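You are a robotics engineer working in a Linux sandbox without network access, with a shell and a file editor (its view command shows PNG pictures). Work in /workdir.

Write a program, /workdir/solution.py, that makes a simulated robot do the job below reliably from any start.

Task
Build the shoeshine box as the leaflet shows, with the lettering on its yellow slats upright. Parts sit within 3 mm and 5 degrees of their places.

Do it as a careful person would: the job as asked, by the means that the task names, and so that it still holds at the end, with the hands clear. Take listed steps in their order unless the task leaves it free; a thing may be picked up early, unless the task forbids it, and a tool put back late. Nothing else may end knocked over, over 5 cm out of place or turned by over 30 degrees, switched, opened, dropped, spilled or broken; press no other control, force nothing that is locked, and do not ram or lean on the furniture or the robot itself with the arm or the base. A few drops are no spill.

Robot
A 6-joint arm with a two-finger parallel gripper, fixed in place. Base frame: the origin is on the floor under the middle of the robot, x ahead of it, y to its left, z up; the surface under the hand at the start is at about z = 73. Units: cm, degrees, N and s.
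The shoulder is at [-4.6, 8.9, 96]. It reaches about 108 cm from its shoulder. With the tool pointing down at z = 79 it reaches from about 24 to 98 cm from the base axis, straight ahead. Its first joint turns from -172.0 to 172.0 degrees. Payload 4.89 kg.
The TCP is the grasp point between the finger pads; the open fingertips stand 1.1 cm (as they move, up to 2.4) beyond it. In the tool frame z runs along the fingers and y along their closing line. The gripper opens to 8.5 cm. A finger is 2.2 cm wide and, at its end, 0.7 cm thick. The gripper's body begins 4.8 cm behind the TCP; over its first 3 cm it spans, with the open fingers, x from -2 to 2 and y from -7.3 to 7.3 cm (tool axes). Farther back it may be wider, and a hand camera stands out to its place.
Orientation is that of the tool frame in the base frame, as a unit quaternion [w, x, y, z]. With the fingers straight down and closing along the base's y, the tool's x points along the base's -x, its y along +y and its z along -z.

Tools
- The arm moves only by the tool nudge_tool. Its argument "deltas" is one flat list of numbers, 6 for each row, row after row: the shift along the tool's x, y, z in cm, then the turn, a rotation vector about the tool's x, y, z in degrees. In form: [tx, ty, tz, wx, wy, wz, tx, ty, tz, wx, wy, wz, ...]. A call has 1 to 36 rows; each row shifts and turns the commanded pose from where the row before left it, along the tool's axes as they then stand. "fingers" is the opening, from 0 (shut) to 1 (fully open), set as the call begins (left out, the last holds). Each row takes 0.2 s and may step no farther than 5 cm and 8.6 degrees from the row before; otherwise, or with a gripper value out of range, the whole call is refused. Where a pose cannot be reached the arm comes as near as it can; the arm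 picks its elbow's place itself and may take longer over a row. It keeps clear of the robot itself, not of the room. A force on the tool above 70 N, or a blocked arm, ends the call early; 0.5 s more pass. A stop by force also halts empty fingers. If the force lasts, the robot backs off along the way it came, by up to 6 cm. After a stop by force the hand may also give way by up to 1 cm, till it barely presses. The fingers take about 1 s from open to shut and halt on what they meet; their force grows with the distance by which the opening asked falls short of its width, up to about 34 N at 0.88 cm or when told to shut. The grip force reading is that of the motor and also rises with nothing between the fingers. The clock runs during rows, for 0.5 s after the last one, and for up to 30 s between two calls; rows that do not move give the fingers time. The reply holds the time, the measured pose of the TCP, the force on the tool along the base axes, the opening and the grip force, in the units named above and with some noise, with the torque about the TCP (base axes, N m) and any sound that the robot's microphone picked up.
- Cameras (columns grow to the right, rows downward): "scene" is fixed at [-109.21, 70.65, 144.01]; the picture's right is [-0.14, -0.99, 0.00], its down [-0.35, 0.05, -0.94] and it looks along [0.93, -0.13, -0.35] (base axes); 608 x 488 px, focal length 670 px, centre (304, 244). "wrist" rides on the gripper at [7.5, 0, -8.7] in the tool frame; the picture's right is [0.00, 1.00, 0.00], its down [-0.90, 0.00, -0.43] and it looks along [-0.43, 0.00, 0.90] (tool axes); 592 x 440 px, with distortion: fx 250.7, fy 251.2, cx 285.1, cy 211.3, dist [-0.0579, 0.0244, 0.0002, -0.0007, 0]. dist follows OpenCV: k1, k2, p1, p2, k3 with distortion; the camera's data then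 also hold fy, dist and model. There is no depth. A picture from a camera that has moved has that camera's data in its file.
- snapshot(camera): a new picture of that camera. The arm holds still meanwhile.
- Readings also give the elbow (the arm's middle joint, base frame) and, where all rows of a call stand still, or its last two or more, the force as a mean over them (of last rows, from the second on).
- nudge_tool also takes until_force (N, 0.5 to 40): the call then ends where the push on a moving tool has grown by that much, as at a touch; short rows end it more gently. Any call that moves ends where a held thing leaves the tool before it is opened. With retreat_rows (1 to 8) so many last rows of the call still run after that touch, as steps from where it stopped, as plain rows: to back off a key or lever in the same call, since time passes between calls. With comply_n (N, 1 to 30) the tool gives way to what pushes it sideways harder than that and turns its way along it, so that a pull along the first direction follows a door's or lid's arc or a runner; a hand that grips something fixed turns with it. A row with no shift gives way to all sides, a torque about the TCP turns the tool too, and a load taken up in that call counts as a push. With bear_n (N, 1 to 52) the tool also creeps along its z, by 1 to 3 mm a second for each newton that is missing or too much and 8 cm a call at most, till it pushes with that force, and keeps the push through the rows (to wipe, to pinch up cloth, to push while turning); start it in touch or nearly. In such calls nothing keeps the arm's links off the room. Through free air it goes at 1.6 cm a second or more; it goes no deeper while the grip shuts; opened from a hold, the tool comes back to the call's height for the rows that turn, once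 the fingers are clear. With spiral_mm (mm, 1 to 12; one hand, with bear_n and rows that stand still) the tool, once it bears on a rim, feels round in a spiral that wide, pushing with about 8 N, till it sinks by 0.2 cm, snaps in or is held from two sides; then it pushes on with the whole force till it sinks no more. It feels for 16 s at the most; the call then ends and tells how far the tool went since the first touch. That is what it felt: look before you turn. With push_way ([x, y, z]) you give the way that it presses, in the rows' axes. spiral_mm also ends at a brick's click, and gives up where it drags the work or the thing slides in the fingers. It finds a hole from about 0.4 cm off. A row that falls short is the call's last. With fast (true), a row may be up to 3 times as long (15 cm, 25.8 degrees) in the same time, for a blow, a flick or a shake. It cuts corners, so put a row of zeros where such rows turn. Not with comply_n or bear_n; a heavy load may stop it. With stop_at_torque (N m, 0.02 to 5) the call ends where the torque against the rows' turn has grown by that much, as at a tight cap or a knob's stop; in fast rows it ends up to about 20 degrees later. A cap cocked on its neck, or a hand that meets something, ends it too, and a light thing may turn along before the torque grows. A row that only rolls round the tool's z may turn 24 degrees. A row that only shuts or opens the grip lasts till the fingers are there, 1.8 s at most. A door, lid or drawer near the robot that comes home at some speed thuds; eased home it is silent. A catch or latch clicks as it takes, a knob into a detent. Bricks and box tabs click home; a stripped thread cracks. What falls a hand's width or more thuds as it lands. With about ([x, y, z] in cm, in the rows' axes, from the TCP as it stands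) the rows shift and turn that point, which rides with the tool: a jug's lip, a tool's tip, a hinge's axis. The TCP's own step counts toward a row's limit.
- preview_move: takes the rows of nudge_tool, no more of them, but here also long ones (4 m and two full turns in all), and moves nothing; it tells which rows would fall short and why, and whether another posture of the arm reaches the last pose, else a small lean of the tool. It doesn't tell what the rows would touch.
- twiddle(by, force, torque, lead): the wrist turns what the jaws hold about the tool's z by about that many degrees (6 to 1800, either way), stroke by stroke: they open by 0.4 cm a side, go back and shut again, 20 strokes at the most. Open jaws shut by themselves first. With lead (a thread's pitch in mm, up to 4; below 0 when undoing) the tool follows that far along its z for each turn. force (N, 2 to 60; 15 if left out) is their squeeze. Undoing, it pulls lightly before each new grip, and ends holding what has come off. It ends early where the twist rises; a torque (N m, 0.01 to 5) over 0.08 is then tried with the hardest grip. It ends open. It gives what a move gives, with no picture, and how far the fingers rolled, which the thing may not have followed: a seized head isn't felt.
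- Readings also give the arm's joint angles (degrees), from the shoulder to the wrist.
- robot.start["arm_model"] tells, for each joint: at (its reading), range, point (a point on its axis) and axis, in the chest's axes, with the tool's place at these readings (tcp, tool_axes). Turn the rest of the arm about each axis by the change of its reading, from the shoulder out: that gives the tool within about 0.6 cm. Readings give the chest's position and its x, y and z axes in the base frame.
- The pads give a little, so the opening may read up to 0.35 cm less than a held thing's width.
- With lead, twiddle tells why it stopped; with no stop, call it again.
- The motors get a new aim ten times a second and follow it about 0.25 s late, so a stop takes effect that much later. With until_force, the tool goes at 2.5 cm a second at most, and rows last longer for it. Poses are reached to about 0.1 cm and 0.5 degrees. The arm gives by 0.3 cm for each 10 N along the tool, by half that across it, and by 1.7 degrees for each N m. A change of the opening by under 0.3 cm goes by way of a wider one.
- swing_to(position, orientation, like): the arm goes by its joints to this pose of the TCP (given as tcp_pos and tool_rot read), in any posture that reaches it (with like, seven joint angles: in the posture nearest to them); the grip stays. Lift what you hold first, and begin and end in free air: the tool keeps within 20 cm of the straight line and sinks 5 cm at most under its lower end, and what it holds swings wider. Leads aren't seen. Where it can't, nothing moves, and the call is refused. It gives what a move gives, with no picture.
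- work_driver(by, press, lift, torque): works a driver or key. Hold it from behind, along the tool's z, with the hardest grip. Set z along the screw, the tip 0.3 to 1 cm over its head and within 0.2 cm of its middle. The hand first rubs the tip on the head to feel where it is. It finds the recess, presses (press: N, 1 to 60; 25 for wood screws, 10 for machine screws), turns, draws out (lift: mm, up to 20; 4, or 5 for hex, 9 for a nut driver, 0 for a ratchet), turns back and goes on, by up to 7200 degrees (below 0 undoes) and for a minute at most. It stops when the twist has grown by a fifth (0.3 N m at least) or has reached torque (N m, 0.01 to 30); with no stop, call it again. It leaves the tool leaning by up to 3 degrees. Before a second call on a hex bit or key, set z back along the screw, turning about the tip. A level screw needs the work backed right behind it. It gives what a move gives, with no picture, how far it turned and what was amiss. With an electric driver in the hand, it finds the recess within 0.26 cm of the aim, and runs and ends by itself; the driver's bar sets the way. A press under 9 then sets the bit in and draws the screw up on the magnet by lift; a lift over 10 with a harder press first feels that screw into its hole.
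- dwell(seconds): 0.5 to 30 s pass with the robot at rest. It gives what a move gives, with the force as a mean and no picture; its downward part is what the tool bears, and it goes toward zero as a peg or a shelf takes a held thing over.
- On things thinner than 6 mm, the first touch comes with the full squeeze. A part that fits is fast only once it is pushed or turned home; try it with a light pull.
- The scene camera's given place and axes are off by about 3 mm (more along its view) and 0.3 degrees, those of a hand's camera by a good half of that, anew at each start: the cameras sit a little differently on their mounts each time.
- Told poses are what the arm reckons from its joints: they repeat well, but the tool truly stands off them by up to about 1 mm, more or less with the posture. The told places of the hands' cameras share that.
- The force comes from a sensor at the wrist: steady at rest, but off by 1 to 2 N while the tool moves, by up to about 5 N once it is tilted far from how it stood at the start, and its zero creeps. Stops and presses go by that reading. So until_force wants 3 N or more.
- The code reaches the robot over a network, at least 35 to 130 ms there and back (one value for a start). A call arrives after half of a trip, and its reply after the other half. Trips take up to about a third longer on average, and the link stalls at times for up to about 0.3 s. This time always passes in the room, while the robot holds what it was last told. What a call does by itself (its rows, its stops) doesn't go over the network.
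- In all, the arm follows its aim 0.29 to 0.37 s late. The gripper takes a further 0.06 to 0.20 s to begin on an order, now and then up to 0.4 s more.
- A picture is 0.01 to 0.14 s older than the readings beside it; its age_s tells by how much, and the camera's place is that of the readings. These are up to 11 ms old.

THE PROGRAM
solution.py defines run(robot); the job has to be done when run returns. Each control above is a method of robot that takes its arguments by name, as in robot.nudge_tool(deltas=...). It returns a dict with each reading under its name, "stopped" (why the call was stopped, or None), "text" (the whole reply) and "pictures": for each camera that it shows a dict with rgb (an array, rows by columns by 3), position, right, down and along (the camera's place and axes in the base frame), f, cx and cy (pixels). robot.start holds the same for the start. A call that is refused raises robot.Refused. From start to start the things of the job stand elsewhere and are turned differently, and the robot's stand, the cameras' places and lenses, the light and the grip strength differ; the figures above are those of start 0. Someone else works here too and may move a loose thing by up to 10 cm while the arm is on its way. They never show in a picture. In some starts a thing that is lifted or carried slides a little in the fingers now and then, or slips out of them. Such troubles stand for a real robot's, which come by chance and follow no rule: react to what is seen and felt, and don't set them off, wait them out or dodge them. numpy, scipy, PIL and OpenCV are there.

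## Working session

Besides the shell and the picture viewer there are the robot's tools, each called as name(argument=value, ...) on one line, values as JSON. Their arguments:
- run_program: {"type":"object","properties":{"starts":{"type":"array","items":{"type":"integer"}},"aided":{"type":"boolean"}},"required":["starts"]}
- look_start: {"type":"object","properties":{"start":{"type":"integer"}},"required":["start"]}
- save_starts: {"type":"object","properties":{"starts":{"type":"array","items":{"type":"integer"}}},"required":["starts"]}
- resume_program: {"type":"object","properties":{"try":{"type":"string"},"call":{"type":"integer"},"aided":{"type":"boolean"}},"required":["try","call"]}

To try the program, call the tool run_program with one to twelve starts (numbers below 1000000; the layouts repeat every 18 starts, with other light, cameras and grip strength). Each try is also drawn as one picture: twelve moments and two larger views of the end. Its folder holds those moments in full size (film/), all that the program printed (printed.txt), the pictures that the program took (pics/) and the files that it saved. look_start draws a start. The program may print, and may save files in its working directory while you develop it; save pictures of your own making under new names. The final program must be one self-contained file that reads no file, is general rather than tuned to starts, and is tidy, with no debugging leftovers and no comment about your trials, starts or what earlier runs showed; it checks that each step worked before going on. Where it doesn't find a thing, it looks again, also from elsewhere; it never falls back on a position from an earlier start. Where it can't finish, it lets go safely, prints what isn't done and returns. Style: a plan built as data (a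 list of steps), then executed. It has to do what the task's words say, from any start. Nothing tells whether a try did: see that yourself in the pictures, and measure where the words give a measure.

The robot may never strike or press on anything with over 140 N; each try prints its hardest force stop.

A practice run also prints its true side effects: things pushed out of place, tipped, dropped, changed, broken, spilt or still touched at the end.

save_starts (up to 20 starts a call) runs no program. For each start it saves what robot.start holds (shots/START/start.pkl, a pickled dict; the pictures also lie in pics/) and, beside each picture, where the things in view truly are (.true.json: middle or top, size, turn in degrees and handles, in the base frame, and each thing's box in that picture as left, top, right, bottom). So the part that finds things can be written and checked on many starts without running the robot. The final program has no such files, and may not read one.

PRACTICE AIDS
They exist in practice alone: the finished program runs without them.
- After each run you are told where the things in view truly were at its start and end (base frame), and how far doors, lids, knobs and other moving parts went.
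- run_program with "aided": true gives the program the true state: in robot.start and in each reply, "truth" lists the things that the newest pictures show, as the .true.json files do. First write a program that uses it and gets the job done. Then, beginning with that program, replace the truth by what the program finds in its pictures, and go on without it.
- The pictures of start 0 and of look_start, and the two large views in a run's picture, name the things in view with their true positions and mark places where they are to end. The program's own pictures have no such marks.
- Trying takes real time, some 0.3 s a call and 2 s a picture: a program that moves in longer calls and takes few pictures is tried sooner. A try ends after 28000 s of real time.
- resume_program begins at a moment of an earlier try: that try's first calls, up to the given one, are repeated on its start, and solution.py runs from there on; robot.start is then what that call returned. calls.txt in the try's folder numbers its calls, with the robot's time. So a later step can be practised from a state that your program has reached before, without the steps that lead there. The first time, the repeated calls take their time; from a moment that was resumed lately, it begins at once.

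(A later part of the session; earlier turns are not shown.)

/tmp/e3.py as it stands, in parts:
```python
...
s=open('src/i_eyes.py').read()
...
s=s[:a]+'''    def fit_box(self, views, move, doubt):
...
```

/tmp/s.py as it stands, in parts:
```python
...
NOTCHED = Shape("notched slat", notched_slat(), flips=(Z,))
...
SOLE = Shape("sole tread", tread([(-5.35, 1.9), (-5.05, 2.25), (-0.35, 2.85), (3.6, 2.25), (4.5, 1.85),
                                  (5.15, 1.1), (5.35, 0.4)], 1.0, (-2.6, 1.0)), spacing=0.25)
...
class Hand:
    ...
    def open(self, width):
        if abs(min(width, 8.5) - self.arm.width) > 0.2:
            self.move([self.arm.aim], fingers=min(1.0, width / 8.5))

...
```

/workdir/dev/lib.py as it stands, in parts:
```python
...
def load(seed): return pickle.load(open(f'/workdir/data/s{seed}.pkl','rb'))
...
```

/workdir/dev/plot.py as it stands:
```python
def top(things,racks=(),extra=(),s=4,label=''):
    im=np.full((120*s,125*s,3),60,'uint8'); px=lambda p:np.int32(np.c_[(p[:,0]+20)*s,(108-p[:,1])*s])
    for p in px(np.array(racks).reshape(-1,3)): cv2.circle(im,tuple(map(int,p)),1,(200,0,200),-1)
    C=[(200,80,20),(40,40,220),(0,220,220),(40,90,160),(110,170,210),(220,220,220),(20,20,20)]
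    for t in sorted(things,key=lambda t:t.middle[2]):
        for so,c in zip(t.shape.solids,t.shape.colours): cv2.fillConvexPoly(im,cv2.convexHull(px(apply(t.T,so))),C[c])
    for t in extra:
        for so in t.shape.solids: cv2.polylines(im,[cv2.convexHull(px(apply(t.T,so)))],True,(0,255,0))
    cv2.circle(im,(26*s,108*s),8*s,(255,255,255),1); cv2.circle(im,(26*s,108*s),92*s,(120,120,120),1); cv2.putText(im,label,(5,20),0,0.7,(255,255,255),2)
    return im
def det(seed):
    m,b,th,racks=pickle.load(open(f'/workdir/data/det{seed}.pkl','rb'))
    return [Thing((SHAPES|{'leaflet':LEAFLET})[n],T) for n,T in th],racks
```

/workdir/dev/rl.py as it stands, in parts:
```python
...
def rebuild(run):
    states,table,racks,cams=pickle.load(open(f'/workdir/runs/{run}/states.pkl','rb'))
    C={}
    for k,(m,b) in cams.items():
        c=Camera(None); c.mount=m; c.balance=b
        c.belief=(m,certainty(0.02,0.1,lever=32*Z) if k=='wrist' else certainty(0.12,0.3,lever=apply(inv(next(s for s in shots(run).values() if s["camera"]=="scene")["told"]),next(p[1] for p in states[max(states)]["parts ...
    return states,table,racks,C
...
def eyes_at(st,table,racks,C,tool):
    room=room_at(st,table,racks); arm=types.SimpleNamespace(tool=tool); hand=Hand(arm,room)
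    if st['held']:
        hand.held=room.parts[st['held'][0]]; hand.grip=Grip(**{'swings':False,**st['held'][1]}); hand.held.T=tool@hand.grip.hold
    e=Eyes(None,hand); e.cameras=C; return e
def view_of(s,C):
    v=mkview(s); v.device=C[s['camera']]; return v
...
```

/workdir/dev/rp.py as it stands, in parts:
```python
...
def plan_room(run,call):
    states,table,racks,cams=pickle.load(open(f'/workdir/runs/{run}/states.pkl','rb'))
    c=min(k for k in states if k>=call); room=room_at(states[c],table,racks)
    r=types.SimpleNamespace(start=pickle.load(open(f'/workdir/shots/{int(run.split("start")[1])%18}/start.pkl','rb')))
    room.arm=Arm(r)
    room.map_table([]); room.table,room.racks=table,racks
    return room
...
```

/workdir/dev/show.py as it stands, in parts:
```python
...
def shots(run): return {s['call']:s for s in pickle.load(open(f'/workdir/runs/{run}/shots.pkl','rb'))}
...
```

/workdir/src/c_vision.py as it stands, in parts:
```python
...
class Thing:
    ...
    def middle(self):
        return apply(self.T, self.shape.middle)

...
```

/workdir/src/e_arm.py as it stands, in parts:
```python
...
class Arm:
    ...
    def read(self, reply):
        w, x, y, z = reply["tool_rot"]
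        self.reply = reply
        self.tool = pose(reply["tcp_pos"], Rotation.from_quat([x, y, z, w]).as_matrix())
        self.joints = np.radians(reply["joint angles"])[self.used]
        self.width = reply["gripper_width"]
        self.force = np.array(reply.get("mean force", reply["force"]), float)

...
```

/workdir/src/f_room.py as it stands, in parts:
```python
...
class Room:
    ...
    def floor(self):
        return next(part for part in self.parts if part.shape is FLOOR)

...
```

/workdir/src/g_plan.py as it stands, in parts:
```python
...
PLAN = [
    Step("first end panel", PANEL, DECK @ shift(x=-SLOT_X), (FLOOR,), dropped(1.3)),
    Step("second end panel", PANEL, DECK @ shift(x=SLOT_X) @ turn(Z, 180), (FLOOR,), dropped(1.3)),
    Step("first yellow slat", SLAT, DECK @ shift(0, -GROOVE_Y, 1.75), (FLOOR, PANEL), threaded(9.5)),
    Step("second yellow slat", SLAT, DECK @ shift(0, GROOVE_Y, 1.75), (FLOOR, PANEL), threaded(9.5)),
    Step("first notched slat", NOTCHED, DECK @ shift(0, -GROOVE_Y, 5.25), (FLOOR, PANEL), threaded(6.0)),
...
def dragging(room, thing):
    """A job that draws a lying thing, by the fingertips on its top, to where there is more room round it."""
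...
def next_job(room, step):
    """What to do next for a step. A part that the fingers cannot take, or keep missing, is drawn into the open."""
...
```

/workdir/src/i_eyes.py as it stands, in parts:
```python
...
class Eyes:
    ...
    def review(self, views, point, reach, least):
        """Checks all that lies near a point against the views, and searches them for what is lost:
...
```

```bash
cd /workdir && cat dev/rp.py dev/b1.py dev/e2.py dev/rv.py dev/t5.py; cat dev/build.sh; cat dev/debug.py
```

```text
# planner replay: rp.py RUN CALL stepidx  (also usable as lib)
import sys; _b=sys.argv[1:]; sys.argv=['x','lib']
exec(open('/workdir/dev/rl.py').read())
def plan_room(run,call):
    states,table,racks,cams=pickle.load(open(f'/workdir/runs/{run}/states.pkl','rb'))
    c=min(k for k in states if k>=call); room=room_at(states[c],table,racks)
    r=types.SimpleNamespace(start=pickle.load(open(f'/workdir/shots/{int(run.split("start")[1])%18}/start.pkl','rb')))
    room.arm=Arm(r)
    room.map_table([]); room.table,room.racks=table,racks
    return room
def why(room,th,step,n=int(os.environ.get('N',4))):
    costs=rate_grips(room,th); G=all_grips(th.shape); print(th.shape.name,th.middle,th.T[2,:3],'lift',can_lift(room,th),'finite',np.isfinite(costs).sum())
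    for i in np.argsort(costs)[:min(n,np.isfinite(costs).sum())]:
        g=G[i]; tool=th.T@g.hand
        print(f'{costs[i]:.1f} w{g.width} o{g.opening:.1f} b{g.bite:.2f} slant {slant(tool):.0f}','swing',g.swings and room.passable(swinging(th,g)[::3],g.width,0.1,without=[th]),
          'fits',[int(room.hand_fits(tool@shift(z=-b),g.opening,0.15)) for b in (0,1.5,3,5,8)],'post',[int(room.posture(T) is not None) for T in (tool,tool@shift(z=-5),raised(tool,3.5))],
          'seat',[bool(can_seat(room,step,th,g.hold@f,g.width)) for f in step.shape.flips])
if _b and _b[0]!='lib':
    room=plan_room(_b[0],int(_b[1])); step=PLAN[int(_b[2])]
    for th in room.loose:
        if th.shape is step.shape: why(room,th,step)
    t=time.time(); job=next_job(room,step); print(job.action,job.thing.shape.name,job.grip and (job.grip.cost,job.grip.width,job.grip.bite,slant(job.thing.T@job.grip.hand)),job.thing.middle,job.given[-1] if job.action=='drag' else '',round(time.time()-t))
import sys; sys.argv=['x','lib']
exec(open('/workdir/dev/rp.py').read())
for call in (249,288):
    room=plan_room('021_start82',call)
    slat=min((p for p in room.parts if p.shape is NOTCHED and p not in room.box),key=lambda p:np.linalg.norm(p.middle[:2]-[39,44.5]))
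    slat.lost=False
    ledge=min((room.floor.T@l for l in LEDGES),key=lambda T:np.linalg.norm(T[:2,3]-slat.middle[:2]))
    step=PLAN[4] if PLAN[4] not in room.built else PLAN[5]
    print(call,[s.name for s in room.built],(inv(room.floor.T)@ledge)[:3,3])
    for deg in (0,2,4,7,11,14):
        slat.T=ledge@turn(X,deg)@shift(0,0.42,0.15)
        c=rate_grips(room,slat); G=all_grips(NOTCHED)
        gs=list(itertools.islice(usable_grips(room,slat,ANY),4))
        print(deg,[(round(c[G.index(g)],1),round(g.opening,1),round(g.bite,2),round(slant(slat.T@g.hand)),any(can_seat(room,step,slat,g.hold@f,g.width) for f in NOTCHED.flips)) for g in gs])
import sys; sys.argv=['x','lib']
exec(open('/workdir/dev/rl.py').read())
run='022_start91'
S=shots(run); states,table,racks,C=rebuild('021_start91'); states=pickle.load(open(f'/workdir/runs/{run}/states.pkl','rb'))[0]
print([(k,S[k]['tool'][:3,3].round().tolist()) for k in sorted(S) if k<62])
calls=[k for k in sorted(S) if 9<k<=60][:15]
e=eyes_at(states[calls[0]],table,racks,C,S[calls[-1]]['tool']); views=[view_of(S[k],C) for k in calls]
room=e.room; sole=[p for p in room.parts if p.shape is SOLE][0]; print(sole.T, sole.lost,[p.lost for p in room.parts])
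first=[view_of(S[k],C) for k in (3,5,7,9)]
print('false', [agreement(sole,[v],room.things) for v in first],agreement(sole,first,room.things))
t=time.time(); alike=[th for th in room.things if th.shape.colours[0]==TAN]; cloud=Cloud(views,LOW,HIGH,alike); print('cloud',time.time()-t)
att=STOCK[SOLE][1]+tumbled(SOLE,np.arange(0,16.8+2,1.6)); print(len(att))
t=time.time(); rough=[(sc,T) for a in tumbled(SOLE,[0,1.6]) for sc,T in search(cloud,SOLE,a,5)]; print('search',time.time()-t,len(tumbled(SOLE,[0,1.6])))
for sc,T in sorted(rough,key=lambda e:-e[0])[:25]: print(round(sc,2),apply(T,SOLE.middle).round(1),T[2,:3].round(2))
# replays the survey: rv.py RUN...
import sys; _b=sys.argv[1:]; sys.argv=['x','lib']
exec(open('/workdir/dev/rl.py').read())
for run in _b:
    try:
        S=shots(run); states,table,racks,C=rebuild(run)
    except Exception as ex:
        continue
    calls=sorted(S); first=next(c for c in calls if S[c]['camera']=='scene')
    if first>45 or first<15: continue
    old=states[calls[calls.index(first)+1]]
    arm=types.SimpleNamespace(tool=None,base=np.array([-4.6,8.9])); room=Room(arm); e=Eyes(None,Hand(arm,room))
    wr=[c for c in calls if c<first]; batches=[wr[:11],wr[11:]]; used=[]; V=[]
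    def sweep(st):
        used.append(1); v=[view_of(S[c],e.cameras) for c in batches[len(used)-1]]; V.extend(v); return v
    e.sweep=sweep; e.look=lambda cam: view_of(S[first],e.cameras)
    _f=find_leaflet0 if 'find_leaflet0' in globals() else find_leaflet
    t=time.time(); e.survey(); out=[]
    for p in room.parts+[room.leaflet]:
        if p.lost: out.append('LOST '+p.shape.name); continue
        olds=[Thing(p.shape,q[1]) for q in old['parts'] if q[0]==p.shape.name and q[1] is not None] or [Thing(LEAFLET,old['leaflet'])]
        o=min(olds,key=lambda o:np.linalg.norm(o.middle-p.middle)); d=np.linalg.norm(o.middle-p.middle); a=min(gap(o.T@f,p.T)[1] for f in p.shape.flips)
        q=agreement(p,best_views(V,p.middle,7),room.things)[0]
        if p.shape is LEAFLET:
            if d>1.2 or a>3: out.append(f'leaflet d={d:.1f} a={a:.0f}')
        elif d>0.2 or a>3 or q<1.25*SURE[p.shape]: out.append(f'{p.shape.name} {p.middle.round(1)} d={d:.2f} a={a:.0f} q={q:.2f}')
    print(run,len(used),f'{time.time()-t:.0f}s',out,flush=True)
    if os.environ.get('V'):
        cv2.imwrite('/workdir/v/show.png',mont([draw(v,room.things,1) for v in V],4,0.8))
exec(open('/workdir/dev/lib.py').read()); exec(open('/workdir/dev/plot.py').read())
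class R: pass
def mkroom(seed):
    r=R(); r.start=pickle.load(open(f'/workdir/shots/{seed%18}/start.pkl','rb'))
    room=Room(Arm(r)); things,racks=det(seed)
    room.parts=[t for t in things if t.shape is not LEAFLET]; room.leaflet=[t for t in things if t.shape is LEAFLET][0]
    for t in room.parts: t.T=max((t.T@f for f in t.shape.flips),key=lambda T:round(T[2,2],1))
    room.map_table(racks); return room
def gs(room,job):
    g=job.grip
    return f"{rate_grips(room,job.thing)[all_grips(job.thing.shape).index(g)]:.1f}" if g else '-'
def settle(th,goal):
    up=topple(th.shape,goal[2,:3]); R=Rotation.align_vectors([Z],[goal[:3,:3]@up])[0].as_matrix()
    m=apply(goal,th.shape.middle); T=pose(m,R)@pose(-m)@goal
    return th.shape.upmost(raised(T,TABLE-apply(T,th.shape.corners)[:,2].min()))
def play(room,steps,out,extra):
    for step in steps:
        for k in range(7):
            try: job=next_job(room,step)
            except Trouble as e: out.append(f'FAIL {step.name}'); return
            th=job.thing; c=gs(room,job); F=room.floor.T
            if job.grip:
                tool=th.T@job.grip.hand
                if job.grip.swings: tool=swinging(th,job.grip)[-1]
                if job.action=='insert':
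                    hold=next(job.grip.hold@f for f in step.shape.flips if can_seat(room,step,th,job.grip.hold@f,job.grip.width))
                    goal=raised(F@step.seat@step.way[0],HOVER)@inv(hold)
                else: goal=raised(job.given[0] if job.action=='park' else F@job.given[0],3)@inv(job.grip.hold)
                try: room.route(raised(tool,3.5),goal,[job.grip.width]*2,th,job.grip.hold)
                except Trouble: out.append('NOROUTE')
            if job.action=='insert':
                room.install(step,th); out.append(c+(f'(b{job.grip.bite:.1f})' if job.grip.bite<1.2 and th.shape not in (SOLE,) else '')+'S'*job.grip.swings); break
            th.moves+=1
            if job.action=='stand_up':
                th.T=F@job.given[1]@STOOD_UP[0]@(np.eye(4) if job.given[0][2,2]>0 else turn(X,180)); out.append(f'[lean {th.shape.name[:7]} {c} at {job.given[1][:2,3].round()} up {th.T[2,2]:.0f}]')
            elif job.action=='hang_up': th.T=F@job.given[1]; out.append(f'[hang {c} {job.given[1][:2,3].round(1)} slope {tilt(job.given[0]):.0f}]')
            elif job.action=='drag': th.T=pose(job.given[2])@th.T; out.append(f'[drag {th.shape.name[:7]} {job.given[2].round(1)}]')
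            else:
                th.T=settle(th,job.given[0]); out.append(f'[park {th.shape.name[:7]} {c} w{job.grip.width} {np.degrees(np.arccos(job.given[0][2,2].clip(-1,1))):.0f}>{np.degrees(np.arccos(th.T[2,2].clip(-1,1))):.0f}]')
            extra.append(Thing(th.shape,th.T))
        else: out.append('LOOP'); return
if __name__=='__main__':
  for seed in map(int,sys.argv[1:]):
    room=mkroom(seed); t0=time.time(); out=[]; extra=[]; first=[Thing(t.shape,t.T) for t in room.things]
    play(room,PLAN,out,extra)
    print(seed,f'{time.time()-t0:.0f}s',*out,flush=True)
    j,i=np.nonzero(room.racks|(~room.table&ndimage.binary_dilation(room.table)))
    cv2.imwrite(f'/workdir/v/p{seed}.png',top(first,np.c_[LOW+CELL*np.c_[i,j],0*i],extra,label=str(seed)))
cd /workdir; cat src/*.py dev/debug.py "$@" > solution.py; python3 -c "
import ast;ast.parse(open('solution.py').read())"


# ================= development hooks
import pickle, time, traceback, sys
np.set_printoptions(precision=2, suppress=True, linewidth=200)
_log, _moves = open("log.txt", "w"), open("moves.txt", "w")
_state = dict(calls=0, last={}, shots=[], t0=time.process_time(), shop=None)


def trace(*words):
    print(f"[{_state['calls']}]", *words, file=_log, flush=True)


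def note(*words):
    trace("NOTE", *words)
    if sys.exc_info()[0] not in (None, Trouble):
        trace(traceback.format_exc())
    if _state.get("talk", True):
        print(*words, flush=True)


_KEYS = {"stopped", "text", "time", "tcp_pos", "tool_rot", "force", "mean force", "ft_torque", "gripper_width", "gripper_force", "joint angles", "elbow",
         "joints allow a turn about the tool's z of", "chest position", "chest axes", "truth", "pictures", "taken"}


class Spy:
    def __init__(self, robot):
        self._r = robot
        self.start, self.Refused = robot.start, robot.Refused

    def __getattr__(self, name):
        def call(**k):
            reply = getattr(self._r, name)(**k)
            _state["calls"] += 1
            if "tcp_pos" in reply:
                w, x, y, z = reply["tool_rot"]
                _state["tool"] = pose(reply["tcp_pos"], Rotation.from_quat([x, y, z, w]).as_matrix())
                print(_state["calls"], reply["time"], len(k.get("deltas", [])) // 6, {a: round(b, 2) for a, b in k.items() if a != "deltas"}, reply["tcp_pos"], reply.get("mean force", reply["force"]),
                      reply["ft_torque"], reply["gripper_width"], (reply["stopped"] or "")[:45], file=_moves, flush=True)
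            extra = {key: v for key, v in reply.items() if key not in _KEYS and name != "preview_move" and not key.startswith("stopped")}
            if extra or reply.get("stopped"):
                trace("STOP", extra or "", (reply.get("stopped") or "")[:50], reply.get("tcp_pos"), reply.get("force"))
            for t in reply.get("truth") or []:
                if t["name"] in ("leaflet", "white tray"):
                    continue
                known = _state["last"].setdefault(t["name"], [])
                entry = (t["centre"], t["yaw"], t["tilt"])
                if not any(np.abs(np.subtract(e[0], entry[0])).max() < 0.25 and abs(e[2] - entry[2]) < 2.5 and abs(wrap(e[1] - entry[1])) < 2.5 for e in known):
                    shop = _state["shop"]
                    if shop.room.table.any():
                        mine = [th for th in shop.room.things if th.shape.name == t["name"]]
                        poses = [Thing(th.shape, _state['tool'] @ shop.hand.grip.hold) if th is shop.hand.held else th for th in mine]
                        d = min((np.subtract(t["centre"], th.middle) for th in poses), key=np.linalg.norm, default=np.ones(3) * 99)
                        if np.linalg.norm(d) > 0.25 and np.abs(d - _state.get("d", 0)).max() > 0.25:
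                            trace("TRUTH", t["name"], *entry, "off", d.round(2))
                        _state["d"] = d
                    known.append(entry)
            return reply
        return call


def _wrap(owner, name, before=None, after=None):
    inner = getattr(owner, name) if not isinstance(owner, dict) else owner[name]

    def outer(*a, **k):
        memo = before(*a, **k) if before else None
        result = None
        try:
            result = inner(*a, **k)
            return result
        finally:
            if after:
                after(memo, result, *a, **k)
    owner.__setitem__(name, outer) if isinstance(owner, dict) else setattr(owner, name, outer)


def _delta(A, B, shape):
    return (apply(B, shape.middle) - apply(A, shape.middle)).round(2), np.degrees(rotvec(B @ inv(A))).round(1)


def _q(thing, views):
    return [(round(float(q), 2), n) for q, n in (agreement(thing, [v], _state["shop"].room.things) for v in views)]


def _save(memo, view, eyes, camera="wrist"):
    _state["shots"].append(dict(call=_state["calls"], camera=camera, told=view.told, f=view.f, centre=view.centre, tool=view.tool, width=view.width,
                                jpg=cv2.imencode(".jpg", np.uint8(view.image.clip(0, 255)), [cv2.IMWRITE_JPEG_QUALITY, 96])[1], clear=np.packbits(view.clear),
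                                mount=view.device.mount.copy(), balance=view.device.balance.copy(),
                                things=[(t.shape.name, t.T.copy(), t is eyes.hand.held) for t in eyes.room.things]))
    _state.setdefault("states", {})[_state["calls"]] = _dump()


def _dump():
    shop = _state["shop"]
    room, hand = shop.room, shop.hand
    return dict(parts=[(p.shape.name, p.T, p.lost, p.moves, p.doubts) for p in room.parts], leaflet=room.leaflet.T, bumps=list(room.bumps),
                built={s.name: room.parts.index(p) for s, p in room.built.items()}, aim=shop.arm.aim, origin=shop.origins,
                held=hand.held and (room.parts.index(hand.held), dict(vars(hand.grip))))


def _job(memo, job, room, step):
    if job:
        trace(step.name, "JOB", job.action, job.thing.shape.name, job.thing.middle.round(1), "tilt", round(tilt(job.thing.T)),
              *(("cost", round(job.grip.cost, 1), "w", job.grip.width, round(job.grip.opening, 1), "slant", round(slant(job.thing.T @ job.grip.hand))) if job.grip else (job.given[2],)), f"{time.process_time() - memo:.0f}s")


_wrap(Workshop, "__init__", after=lambda m, r, shop, robot: _state.update(shop=shop))
_wrap(Eyes, "look", after=_save)
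_wrap(globals(), "next_job", lambda *a: time.process_time(), _job)
_wrap(Eyes, "confirm", lambda e, th, *a: th.T, lambda T, r, e, th, views, *a: trace("  confirm", th.shape.name, _q(th, views), *_delta(T, th.T, th.shape)))
_wrap(Eyes, "check_load", lambda e, v: e.hand.grip.hold, lambda H, r, e, views: trace("  load", _q(e.hand.held, views), *_delta(H, e.hand.grip.hold, e.hand.held.shape), "bite", round(e.hand.grip.bite, 2)))
_wrap(Eyes, "fit_box", after=lambda m, r, e, *a, **k: r and ((r[0] or 0) < 0.5 or gap(r[1], e.room.floor.T)[0] > 0.12) and trace("  box", r[0] and round(r[0], 2), *_delta(e.room.floor.T, r[1], FLOOR)))
_wrap(Eyes, "sits", after=lambda m, r, e, step, part, views: trace("  sits", step.name, r, _q(part, views), *_delta(e.room.floor.T @ step.seat, part.T, part.shape)))
_wrap(Eyes, "check_loose", lambda e, *a: [(p, p.T) for p in e.room.loose],
      lambda m, r, e, views, *a: [trace("  loose", p.shape.name, p.lost, _q(p, views), *_delta(T, p.T, p.shape)) for p, T in m if p.lost or p.T is not T])
_wrap(Eyes, "recognise", lambda e, *a: [p for p in e.room.parts if p.lost],
      lambda m, r, e, shape, att, cloud, views, least: [trace("  found", p.shape.name, p.middle.round(1), round(heading(p.T[:3, 0])), "up", p.T[2, :3].round(2), round(agreement(p, views, e.room.things)[0], 2))
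                                                        for p in m if not p.lost and e.room.table.any()])
_wrap(Eyes, "survey", after=lambda m, r, e: trace("survey", len(e.room.things), [(c.mount[:3, 3].round(2), np.degrees(rotvec(c.mount)).round(2)) for c in e.cameras.values()]))
_wrap(Hand, "press", after=lambda m, r, hand, goal: trace("  press", round(hand.arm.tool[2, 3] - goal[2, 3], 2), hand.arm.force, hand.arm.reply["ft_torque"]))
_wrap(Hand, "close_on", after=lambda m, r, hand, th, grip: trace("  closed", hand.arm.width, hand.arm.force, (inv(th.T @ grip.hand) @ hand.arm.tool)[:3, 3].round(2)))
for _name in ("set_down", "stand_up", "let_go", "inspect"):
    _wrap(Workshop, _name, lambda *a, _name=_name: trace(" ", _name))
_run = run


def run(robot):
    try:
        _run(Spy(robot))
    except Exception:
        note(traceback.format_exc()[-900:])
    trace("cpu", round(time.process_time() - _state["t0"]), "pictures", len(_state["shots"]))
    pickle.dump(_state["shots"], open("shots.pkl", "wb"))
    room = _state["shop"].room
    pickle.dump((_state["states"], room.table, room.racks, {k: (c.mount, c.balance) for k, c in _state["shop"].eyes.cameras.items()}), open("states.pkl", "wb"))
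```

```bash
cd /workdir && cat > dev/g1.py <<'EOF'
import sys; sys.argv=['x','lib']
exec(open('/workdir/dev/rp.py').read())
for call in (249,288,300):
    room=plan_room('021_start82',call)
    print(call,[s.name for s in room.built],[(p.shape.name,p.lost) for p in room.parts if p not in room.box])
    slat=min((p for p in room.parts if p.shape is NOTCHED and p not in room.box),key=lambda p:np.linalg.norm(p.middle[:2]-[39,44.5]))
    slat.lost=False
    print(slat.middle,slat.T[2,:3],slat.moves,(inv(room.floor.T)@slat.T)[:3,3])
    step=PLAN[4] if PLAN[4] not in room.built else PLAN[5]
    t=time.time()
    try:
        job=next_job(room,step); print(job.action,job.thing.shape.name,job.thing.middle,job.given[-1] if job.action=='drag' else '',round(time.time()-t))
    except Trouble as e: print(e)
    print('drag',dragging(room,slat))
EOF
time python dev/g1.py; grep -n "" runs/021_start82/log.txt | sed -n 1,200p | grep -v "confirm\|load" | tail -50 | cut -c1-200
```

```text
249 ['first end panel', 'second end panel', 'first yellow slat', 'second yellow slat'] [('divider', False), ('divider', False), ('divider', False), ('top board', False), ('notched slat', False), ('notched slat', False), ('sole tread', False), ('heel tread', False)]
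[38.563 45.071 74.106] [-0.     0.827  0.562] 0 [-0.04   9.691  0.339]
insert notched slat [16.461 58.68  75.239]  5
drag Job(action='drag', thing=<x.Thing object at 0x7fa2c8e40350>, grip=None, given=(<x.Thing object at 0x7fa2c8e40350>, array([[ 0.174, -0.985, -0.   , 38.563],
       [-0.985, -0.174,  0.   , 45.071],
       [-0.   ,  0.   , -1.   , 77.014],
       [ 0.   ,  0.   ,  0.   ,  1.   ]]), array([-0.868,  4.924,  0.   ])))
288 ['first end panel', 'second end panel', 'first yellow slat', 'second yellow slat'] [('divider', False), ('divider', False), ('divider', False), ('top board', False), ('notched slat', False), ('notched slat', False), ('sole tread', False), ('heel tread', False)]
[39.302 44.241 74.73 ] [-0.002  0.204  0.979] 0 [-0.074  8.629  0.926]
insert notched slat [48.838 33.062 79.801]  2
drag Job(action='drag', thing=<x.Thing object at 0x7fa2b120cb50>, grip=None, given=(<x.Thing object at 0x7fa2b120cb50>, array([[ 0.5  , -0.866, -0.   , 39.302],
       [-0.866, -0.5  ,  0.   , 44.241],
       [-0.   ,  0.   , -1.   , 77.716],
       [ 0.   ,  0.   ,  0.   ,  1.   ]]), array([-2.5 ,  4.33,  0.  ])))
300 ['first end panel', 'second end panel', 'first yellow slat', 'second yellow slat', 'first notched slat'] [('divider', False), ('divider', False), ('divider', False), ('top board', False), ('notched slat', True), ('sole tread', False), ('heel tread', False)]
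[39.299 44.234 74.758] [-0.002  0.197  0.98 ] 0 [-0.063  8.578  0.979]
drag notched slat [39.299 44.234 74.758] [-2.5   4.33  0.  ] 4
drag Job(action='drag', thing=<x.Thing object at 0x7fa2b120ded0>, grip=None, given=(<x.Thing object at 0x7fa2b120ded0>, array([[ 0.5  , -0.866, -0.   , 39.299],
       [-0.866, -0.5  ,  0.   , 44.234],
       [-0.   ,  0.   , -1.   , 77.744],
       [ 0.   ,  0.   ,  0.   ,  1.   ]]), array([-2.5 ,  4.33,  0.  ])))
1:[23] survey 14 [(array([ 0.2 , -0.1 ,  0.06]), array([ 0.  , -0.01,  0.22])), (array([-0.09, -0.06,  0.33]), array([ 0.15, -0.54, -0.08]))]
2:[23] first end panel JOB insert end panel [53.4 16.9 81.3] tilt 0 cost 0.0 w 1.2 3.2 slant 0 6s
5:[33]   closed 1.21 [-1.23  0.36  0.3 ] [ 0.06 -0.07 -0.  ]
8:[48]   press -0.04 [-3.05 -1.33 15.87] [-0.07, 0.17, 0.05]
10:[55]   sits first end panel True [(0.51, 208), (0.89, 102)] [ 0.02  0.03 -0.1 ] [0.2 0.2 0.2]
11:[55] second end panel JOB insert end panel [58.7 11.6 81.2] tilt 0 cost 0.0 w 1.2 3.2 slant 0 1s
14:[66]   closed 1.21 [-0.58 -0.31 -0.39] [ 0.1  -0.06  0.03]
17:[81]   press -0.04 [-1.88 -0.36 11.97] [-0.12, 0.03, -0.01]
19:[88]   sits second end panel True [(0.51, 203), (0.95, 172)] [ 0.07 -0.02 -0.1 ] [0.1 0.1 0.2]
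20:[88] first yellow slat JOB insert yellow slat [33.  46.7 74.7] tilt 1 cost 0.0 w 0.8 2.8 slant 1 1s
23:[99]   closed 0.79 [-0.45  0.11  0.6 ] [ 0.1  -0.09  0.  ]
26:[117]   press -0.02 [-1.27 -0.55 10.79] [-0.25, 0.32, 0.08]
28:[124]   sits first yellow slat True [(0.93, 106), (0.86, 37)] [-0.04 -0.03 -0.03] [-0.2  0.3 -0.1]
29:[124] second yellow slat JOB insert yellow slat [22.8 52.3 75.2] tilt 0 cost 0.0 w 0.8 2.8 slant 0 1s
32:[135]   closed 0.79 [-0.01 -0.23  0.67] [ 0.04  0.06 -0.1 ]
35:[153]   press -0.05 [ 0.19 -1.83 12.78] [-0.08, -0.1, 0.0]
37:[160]   sits second yellow slat True [(0.92, 113), (0.84, 47)] [ 0.02  0.02 -0.03] [ 0.5  0.5 -0.3]
38:[160] first notched slat JOB insert notched slat [19.6 55.5 75.2] tilt 0 cost 0.0 w 0.8 2.8 slant 0 1s
41:[172]   closed 0.79 [ 0.13 -0.11  0.4 ] [ 0.06  0.03 -0.06]
43:[176] STOP {'heard': 'thud'} stopped in row 9: the held thing left the tool; th [21.91, 56.65, 97.64] [0.4, 0.3, -0.5]
44:[177] NOTE first notched slat: the notched slat slipped out of the fingers
45:[177]   let_go
46:[188]   found notched slat [19.8 55.7 75.1] 48 up [-0.    1.   -0.01] 0.8
47:[188] first notched slat JOB stand_up notched slat [19.8 55.7 75.1] tilt 89 cost 0.8 w 3.5 4.7 slant 1 1s
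50:[198]   closed 3.53 [0.03 0.34 1.43] [ 0.12  0.1  -0.07]
52:[201]   stand_up
53:[202] STOP {'heard': 'thud'} stopped in row 8: the held thing left the tool; th [24.71, 52.24, 89.32] [1.0, 1.0, -0.5]
54:[203] NOTE first notched slat: the notched slat slipped out of the fingers
55:[203]   let_go
56:[215]   found notched slat [29.3 49.3 74.3] 25 up [-0.09 -0.99 -0.05] 0.87
57:[215] first notched slat JOB stand_up notched slat [29.3 49.3 74.3] tilt 87 cost 1.4 w 3.5 4.7 slant 6 0s
60:[225]   closed 3.53 [0.5  0.26 0.54] [-0.11 -0.11 -0.06]
62:[228]   stand_up
66:[249] first notched slat JOB insert notched slat [16.5 58.7 75.2] tilt 0 cost 0.0 w 0.8 2.8 slant 0 2s
69:[261]   closed 0.79 [-0.1   0.82  0.02] [ 0.03 -0.03  0.02]
72:[281]   press -0.02 [-0.9   1.39 12.09] [-0.01, -0.07, 0.0]
74:[288]   sits first notched slat True [(0.86, 116), (0.87, 56)] [-0.02  0.02 -0.03] [ 0.3 -0.1 -0. ]
75:[288] NOTE second notched slat: no part can be taken to its seat
76:[288]   let_go
77:[299]   found notched slat [39.3 44.2 74.8] 40 up [-0.    0.2   0.98] 0.92
78:[299] NOTE second notched slat: no part can be taken to its seat
79:[299]   let_go
80:[308]   found notched slat [39.3 44.2 74.7] 40 up [-0.    0.2   0.98] 0.93
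81:[308] NOTE second notched slat: no part can be taken to its seat
82:[308]   let_go
83:[317]   found notched slat [39.3 44.2 74.8] 40 up [-0.    0.2   0.98] 0.94
84:[317] NOTE second notched slat: no part can be taken to its seat
85:[320] NOTE Not done: second notched slat, first divider, second divider, third divider, top board, heel tread, sole tread
86:[320] cpu 73 pictures 98
real	0m11.957s
user	0m11.112s
sys	0m0.573s
```

```bash
cd /workdir && cat > dev/g2.py <<'EOF'
import sys; sys.argv=['x','lib']
exec(open('/workdir/dev/rl.py').read())
run='022_start91'
S=shots(run); states,table,racks,C=rebuild('021_start91'); states=pickle.load(open(f'/workdir/runs/{run}/states.pkl','rb'))[0]
calls=[k for k in sorted(S) if 9<k<=60][:15]
e=eyes_at(states[calls[0]],table,racks,C,S[calls[-1]]['tool']); views=[view_of(S[k],C) for k in calls]
room=e.room; sole=[p for p in room.parts if p.shape is SOLE][0]; sole.lost=True; sole.doubts=0
t=time.time(); e.review(views,room.floor.middle,100.0,0.3); print(time.time()-t, sole.lost, sole.middle, sole.T[2,:3])
EOF
time python dev/g2.py
```

```text
64.34319019317627 False [26.627 79.072 75.201] [ 0.027 -0.429 -0.903]
real	1m5.202s
user	1m4.383s
sys	0m0.598s
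```

```bash
cd /workdir && time python dev/t5.py 4 18 19 20 21 23 24 25 26 27 28 29 30 31 32 33 34 35
```

```text
4 13s 0.0 0.0 0.0 0.0 0.0 1.6 2.3 2.3 0.0 0.3 0.1 1.4
18 11s [lean yellow  1.8 at [13.  0.] up 1] [park yellow  0.8 w0.8 0>0] 0.0 0.0 0.0 0.0 0.0 0.0 2.3 2.3 0.0 0.0 0.1 0.2
19 8s 0.0 0.0 0.0 0.0 0.0 0.0 2.3 2.3 0.0 1.6 2.5 0.2
20 8s 0.0 0.0 0.6 0.0 0.0 0.0 2.3 2.3 0.0 2.9 0.1 0.1
21 18s [park sole tr 7.7 w5.7 10>0] 0.0 0.0 0.0 0.0 0.0 0.0 2.3 2.3 0.1 3.4(b0.8) 4.3 0.0
23 11s [park sole tr 6.8 w5.7 20>0] 0.0 0.0 0.0 5.2(b0.8) 0.0 0.8 2.3 2.3 0.0 1.7 2.5 0.0
24 8s [lean yellow  1.8 at [-0. -8.] up 1] 0.0 0.0 0.8 0.1 2.0 0.0 2.3 2.3 0.0 1.4 0.1 0.1
25 9s [lean notched 9.6 at [-6. -8.] up 1] 0.0 0.0 1.2 0.0 2.8 0.0 2.3 2.3 0.0 0.3 0.4 0.8
26 10s [lean yellow  0.0 at [0. 8.] up 1] 0.0 0.0 0.8 5.8(b0.8) 0.0 0.8 2.3 2.3 0.0 0.8 1.7 0.1
27 10s [lean yellow  1.6 at [ 0. -8.] up 1] 0.0 0.0 0.8 0.0 0.0 0.0 2.3 2.3 0.0 3.3(b0.8) 4.1 0.1
28 8s 0.0 0.0 0.0 0.0 0.0 0.0 2.3 2.4 0.0 0.0 0.1 0.0
29 8s 0.0 0.0 0.0 0.1 0.0 0.0 2.3 2.3 0.0 0.0 0.1 0.0
30 10s [lean notched 2.1 at [0. 8.] up 1] 0.0 0.0 0.0 0.0 2.8 0.0 2.3 2.3 0.0 0.8 2.1 0.2
31 7s 0.0 0.0 0.6 0.0 0.0 0.0 2.3 2.3 0.0 1.9(b0.8) 0.1 0.0
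32 9s 0.0 0.0 0.1 0.0 0.0 0.0 2.3 2.3 0.0 2.3(b0.8) 0.1 0.1
33 16s [lean notched 3.5 at [0. 8.] up 1] 0.0 0.0 0.0 0.0 2.8 0.0 2.3 2.3 0.0 2.5 3.6 0.1
34 8s 0.0 0.0 0.8 2.0 0.0 0.0 2.3 2.3 0.0 1.6 0.1 0.1
35 9s 0.0 0.0 0.1 0.0 0.0 0.0 2.3 2.3 0.0 0.3 0.5 1.8
real	3m0.496s
user	2m58.275s
sys	0m0.544s
```

```bash
cd /workdir && sh dev/build.sh && (nohup python dev/rv.py $(ls runs | grep -E "^0(15|16|17|20|21)_") > v/rv.txt 2>&1 &)
```

```text
(no output)
```

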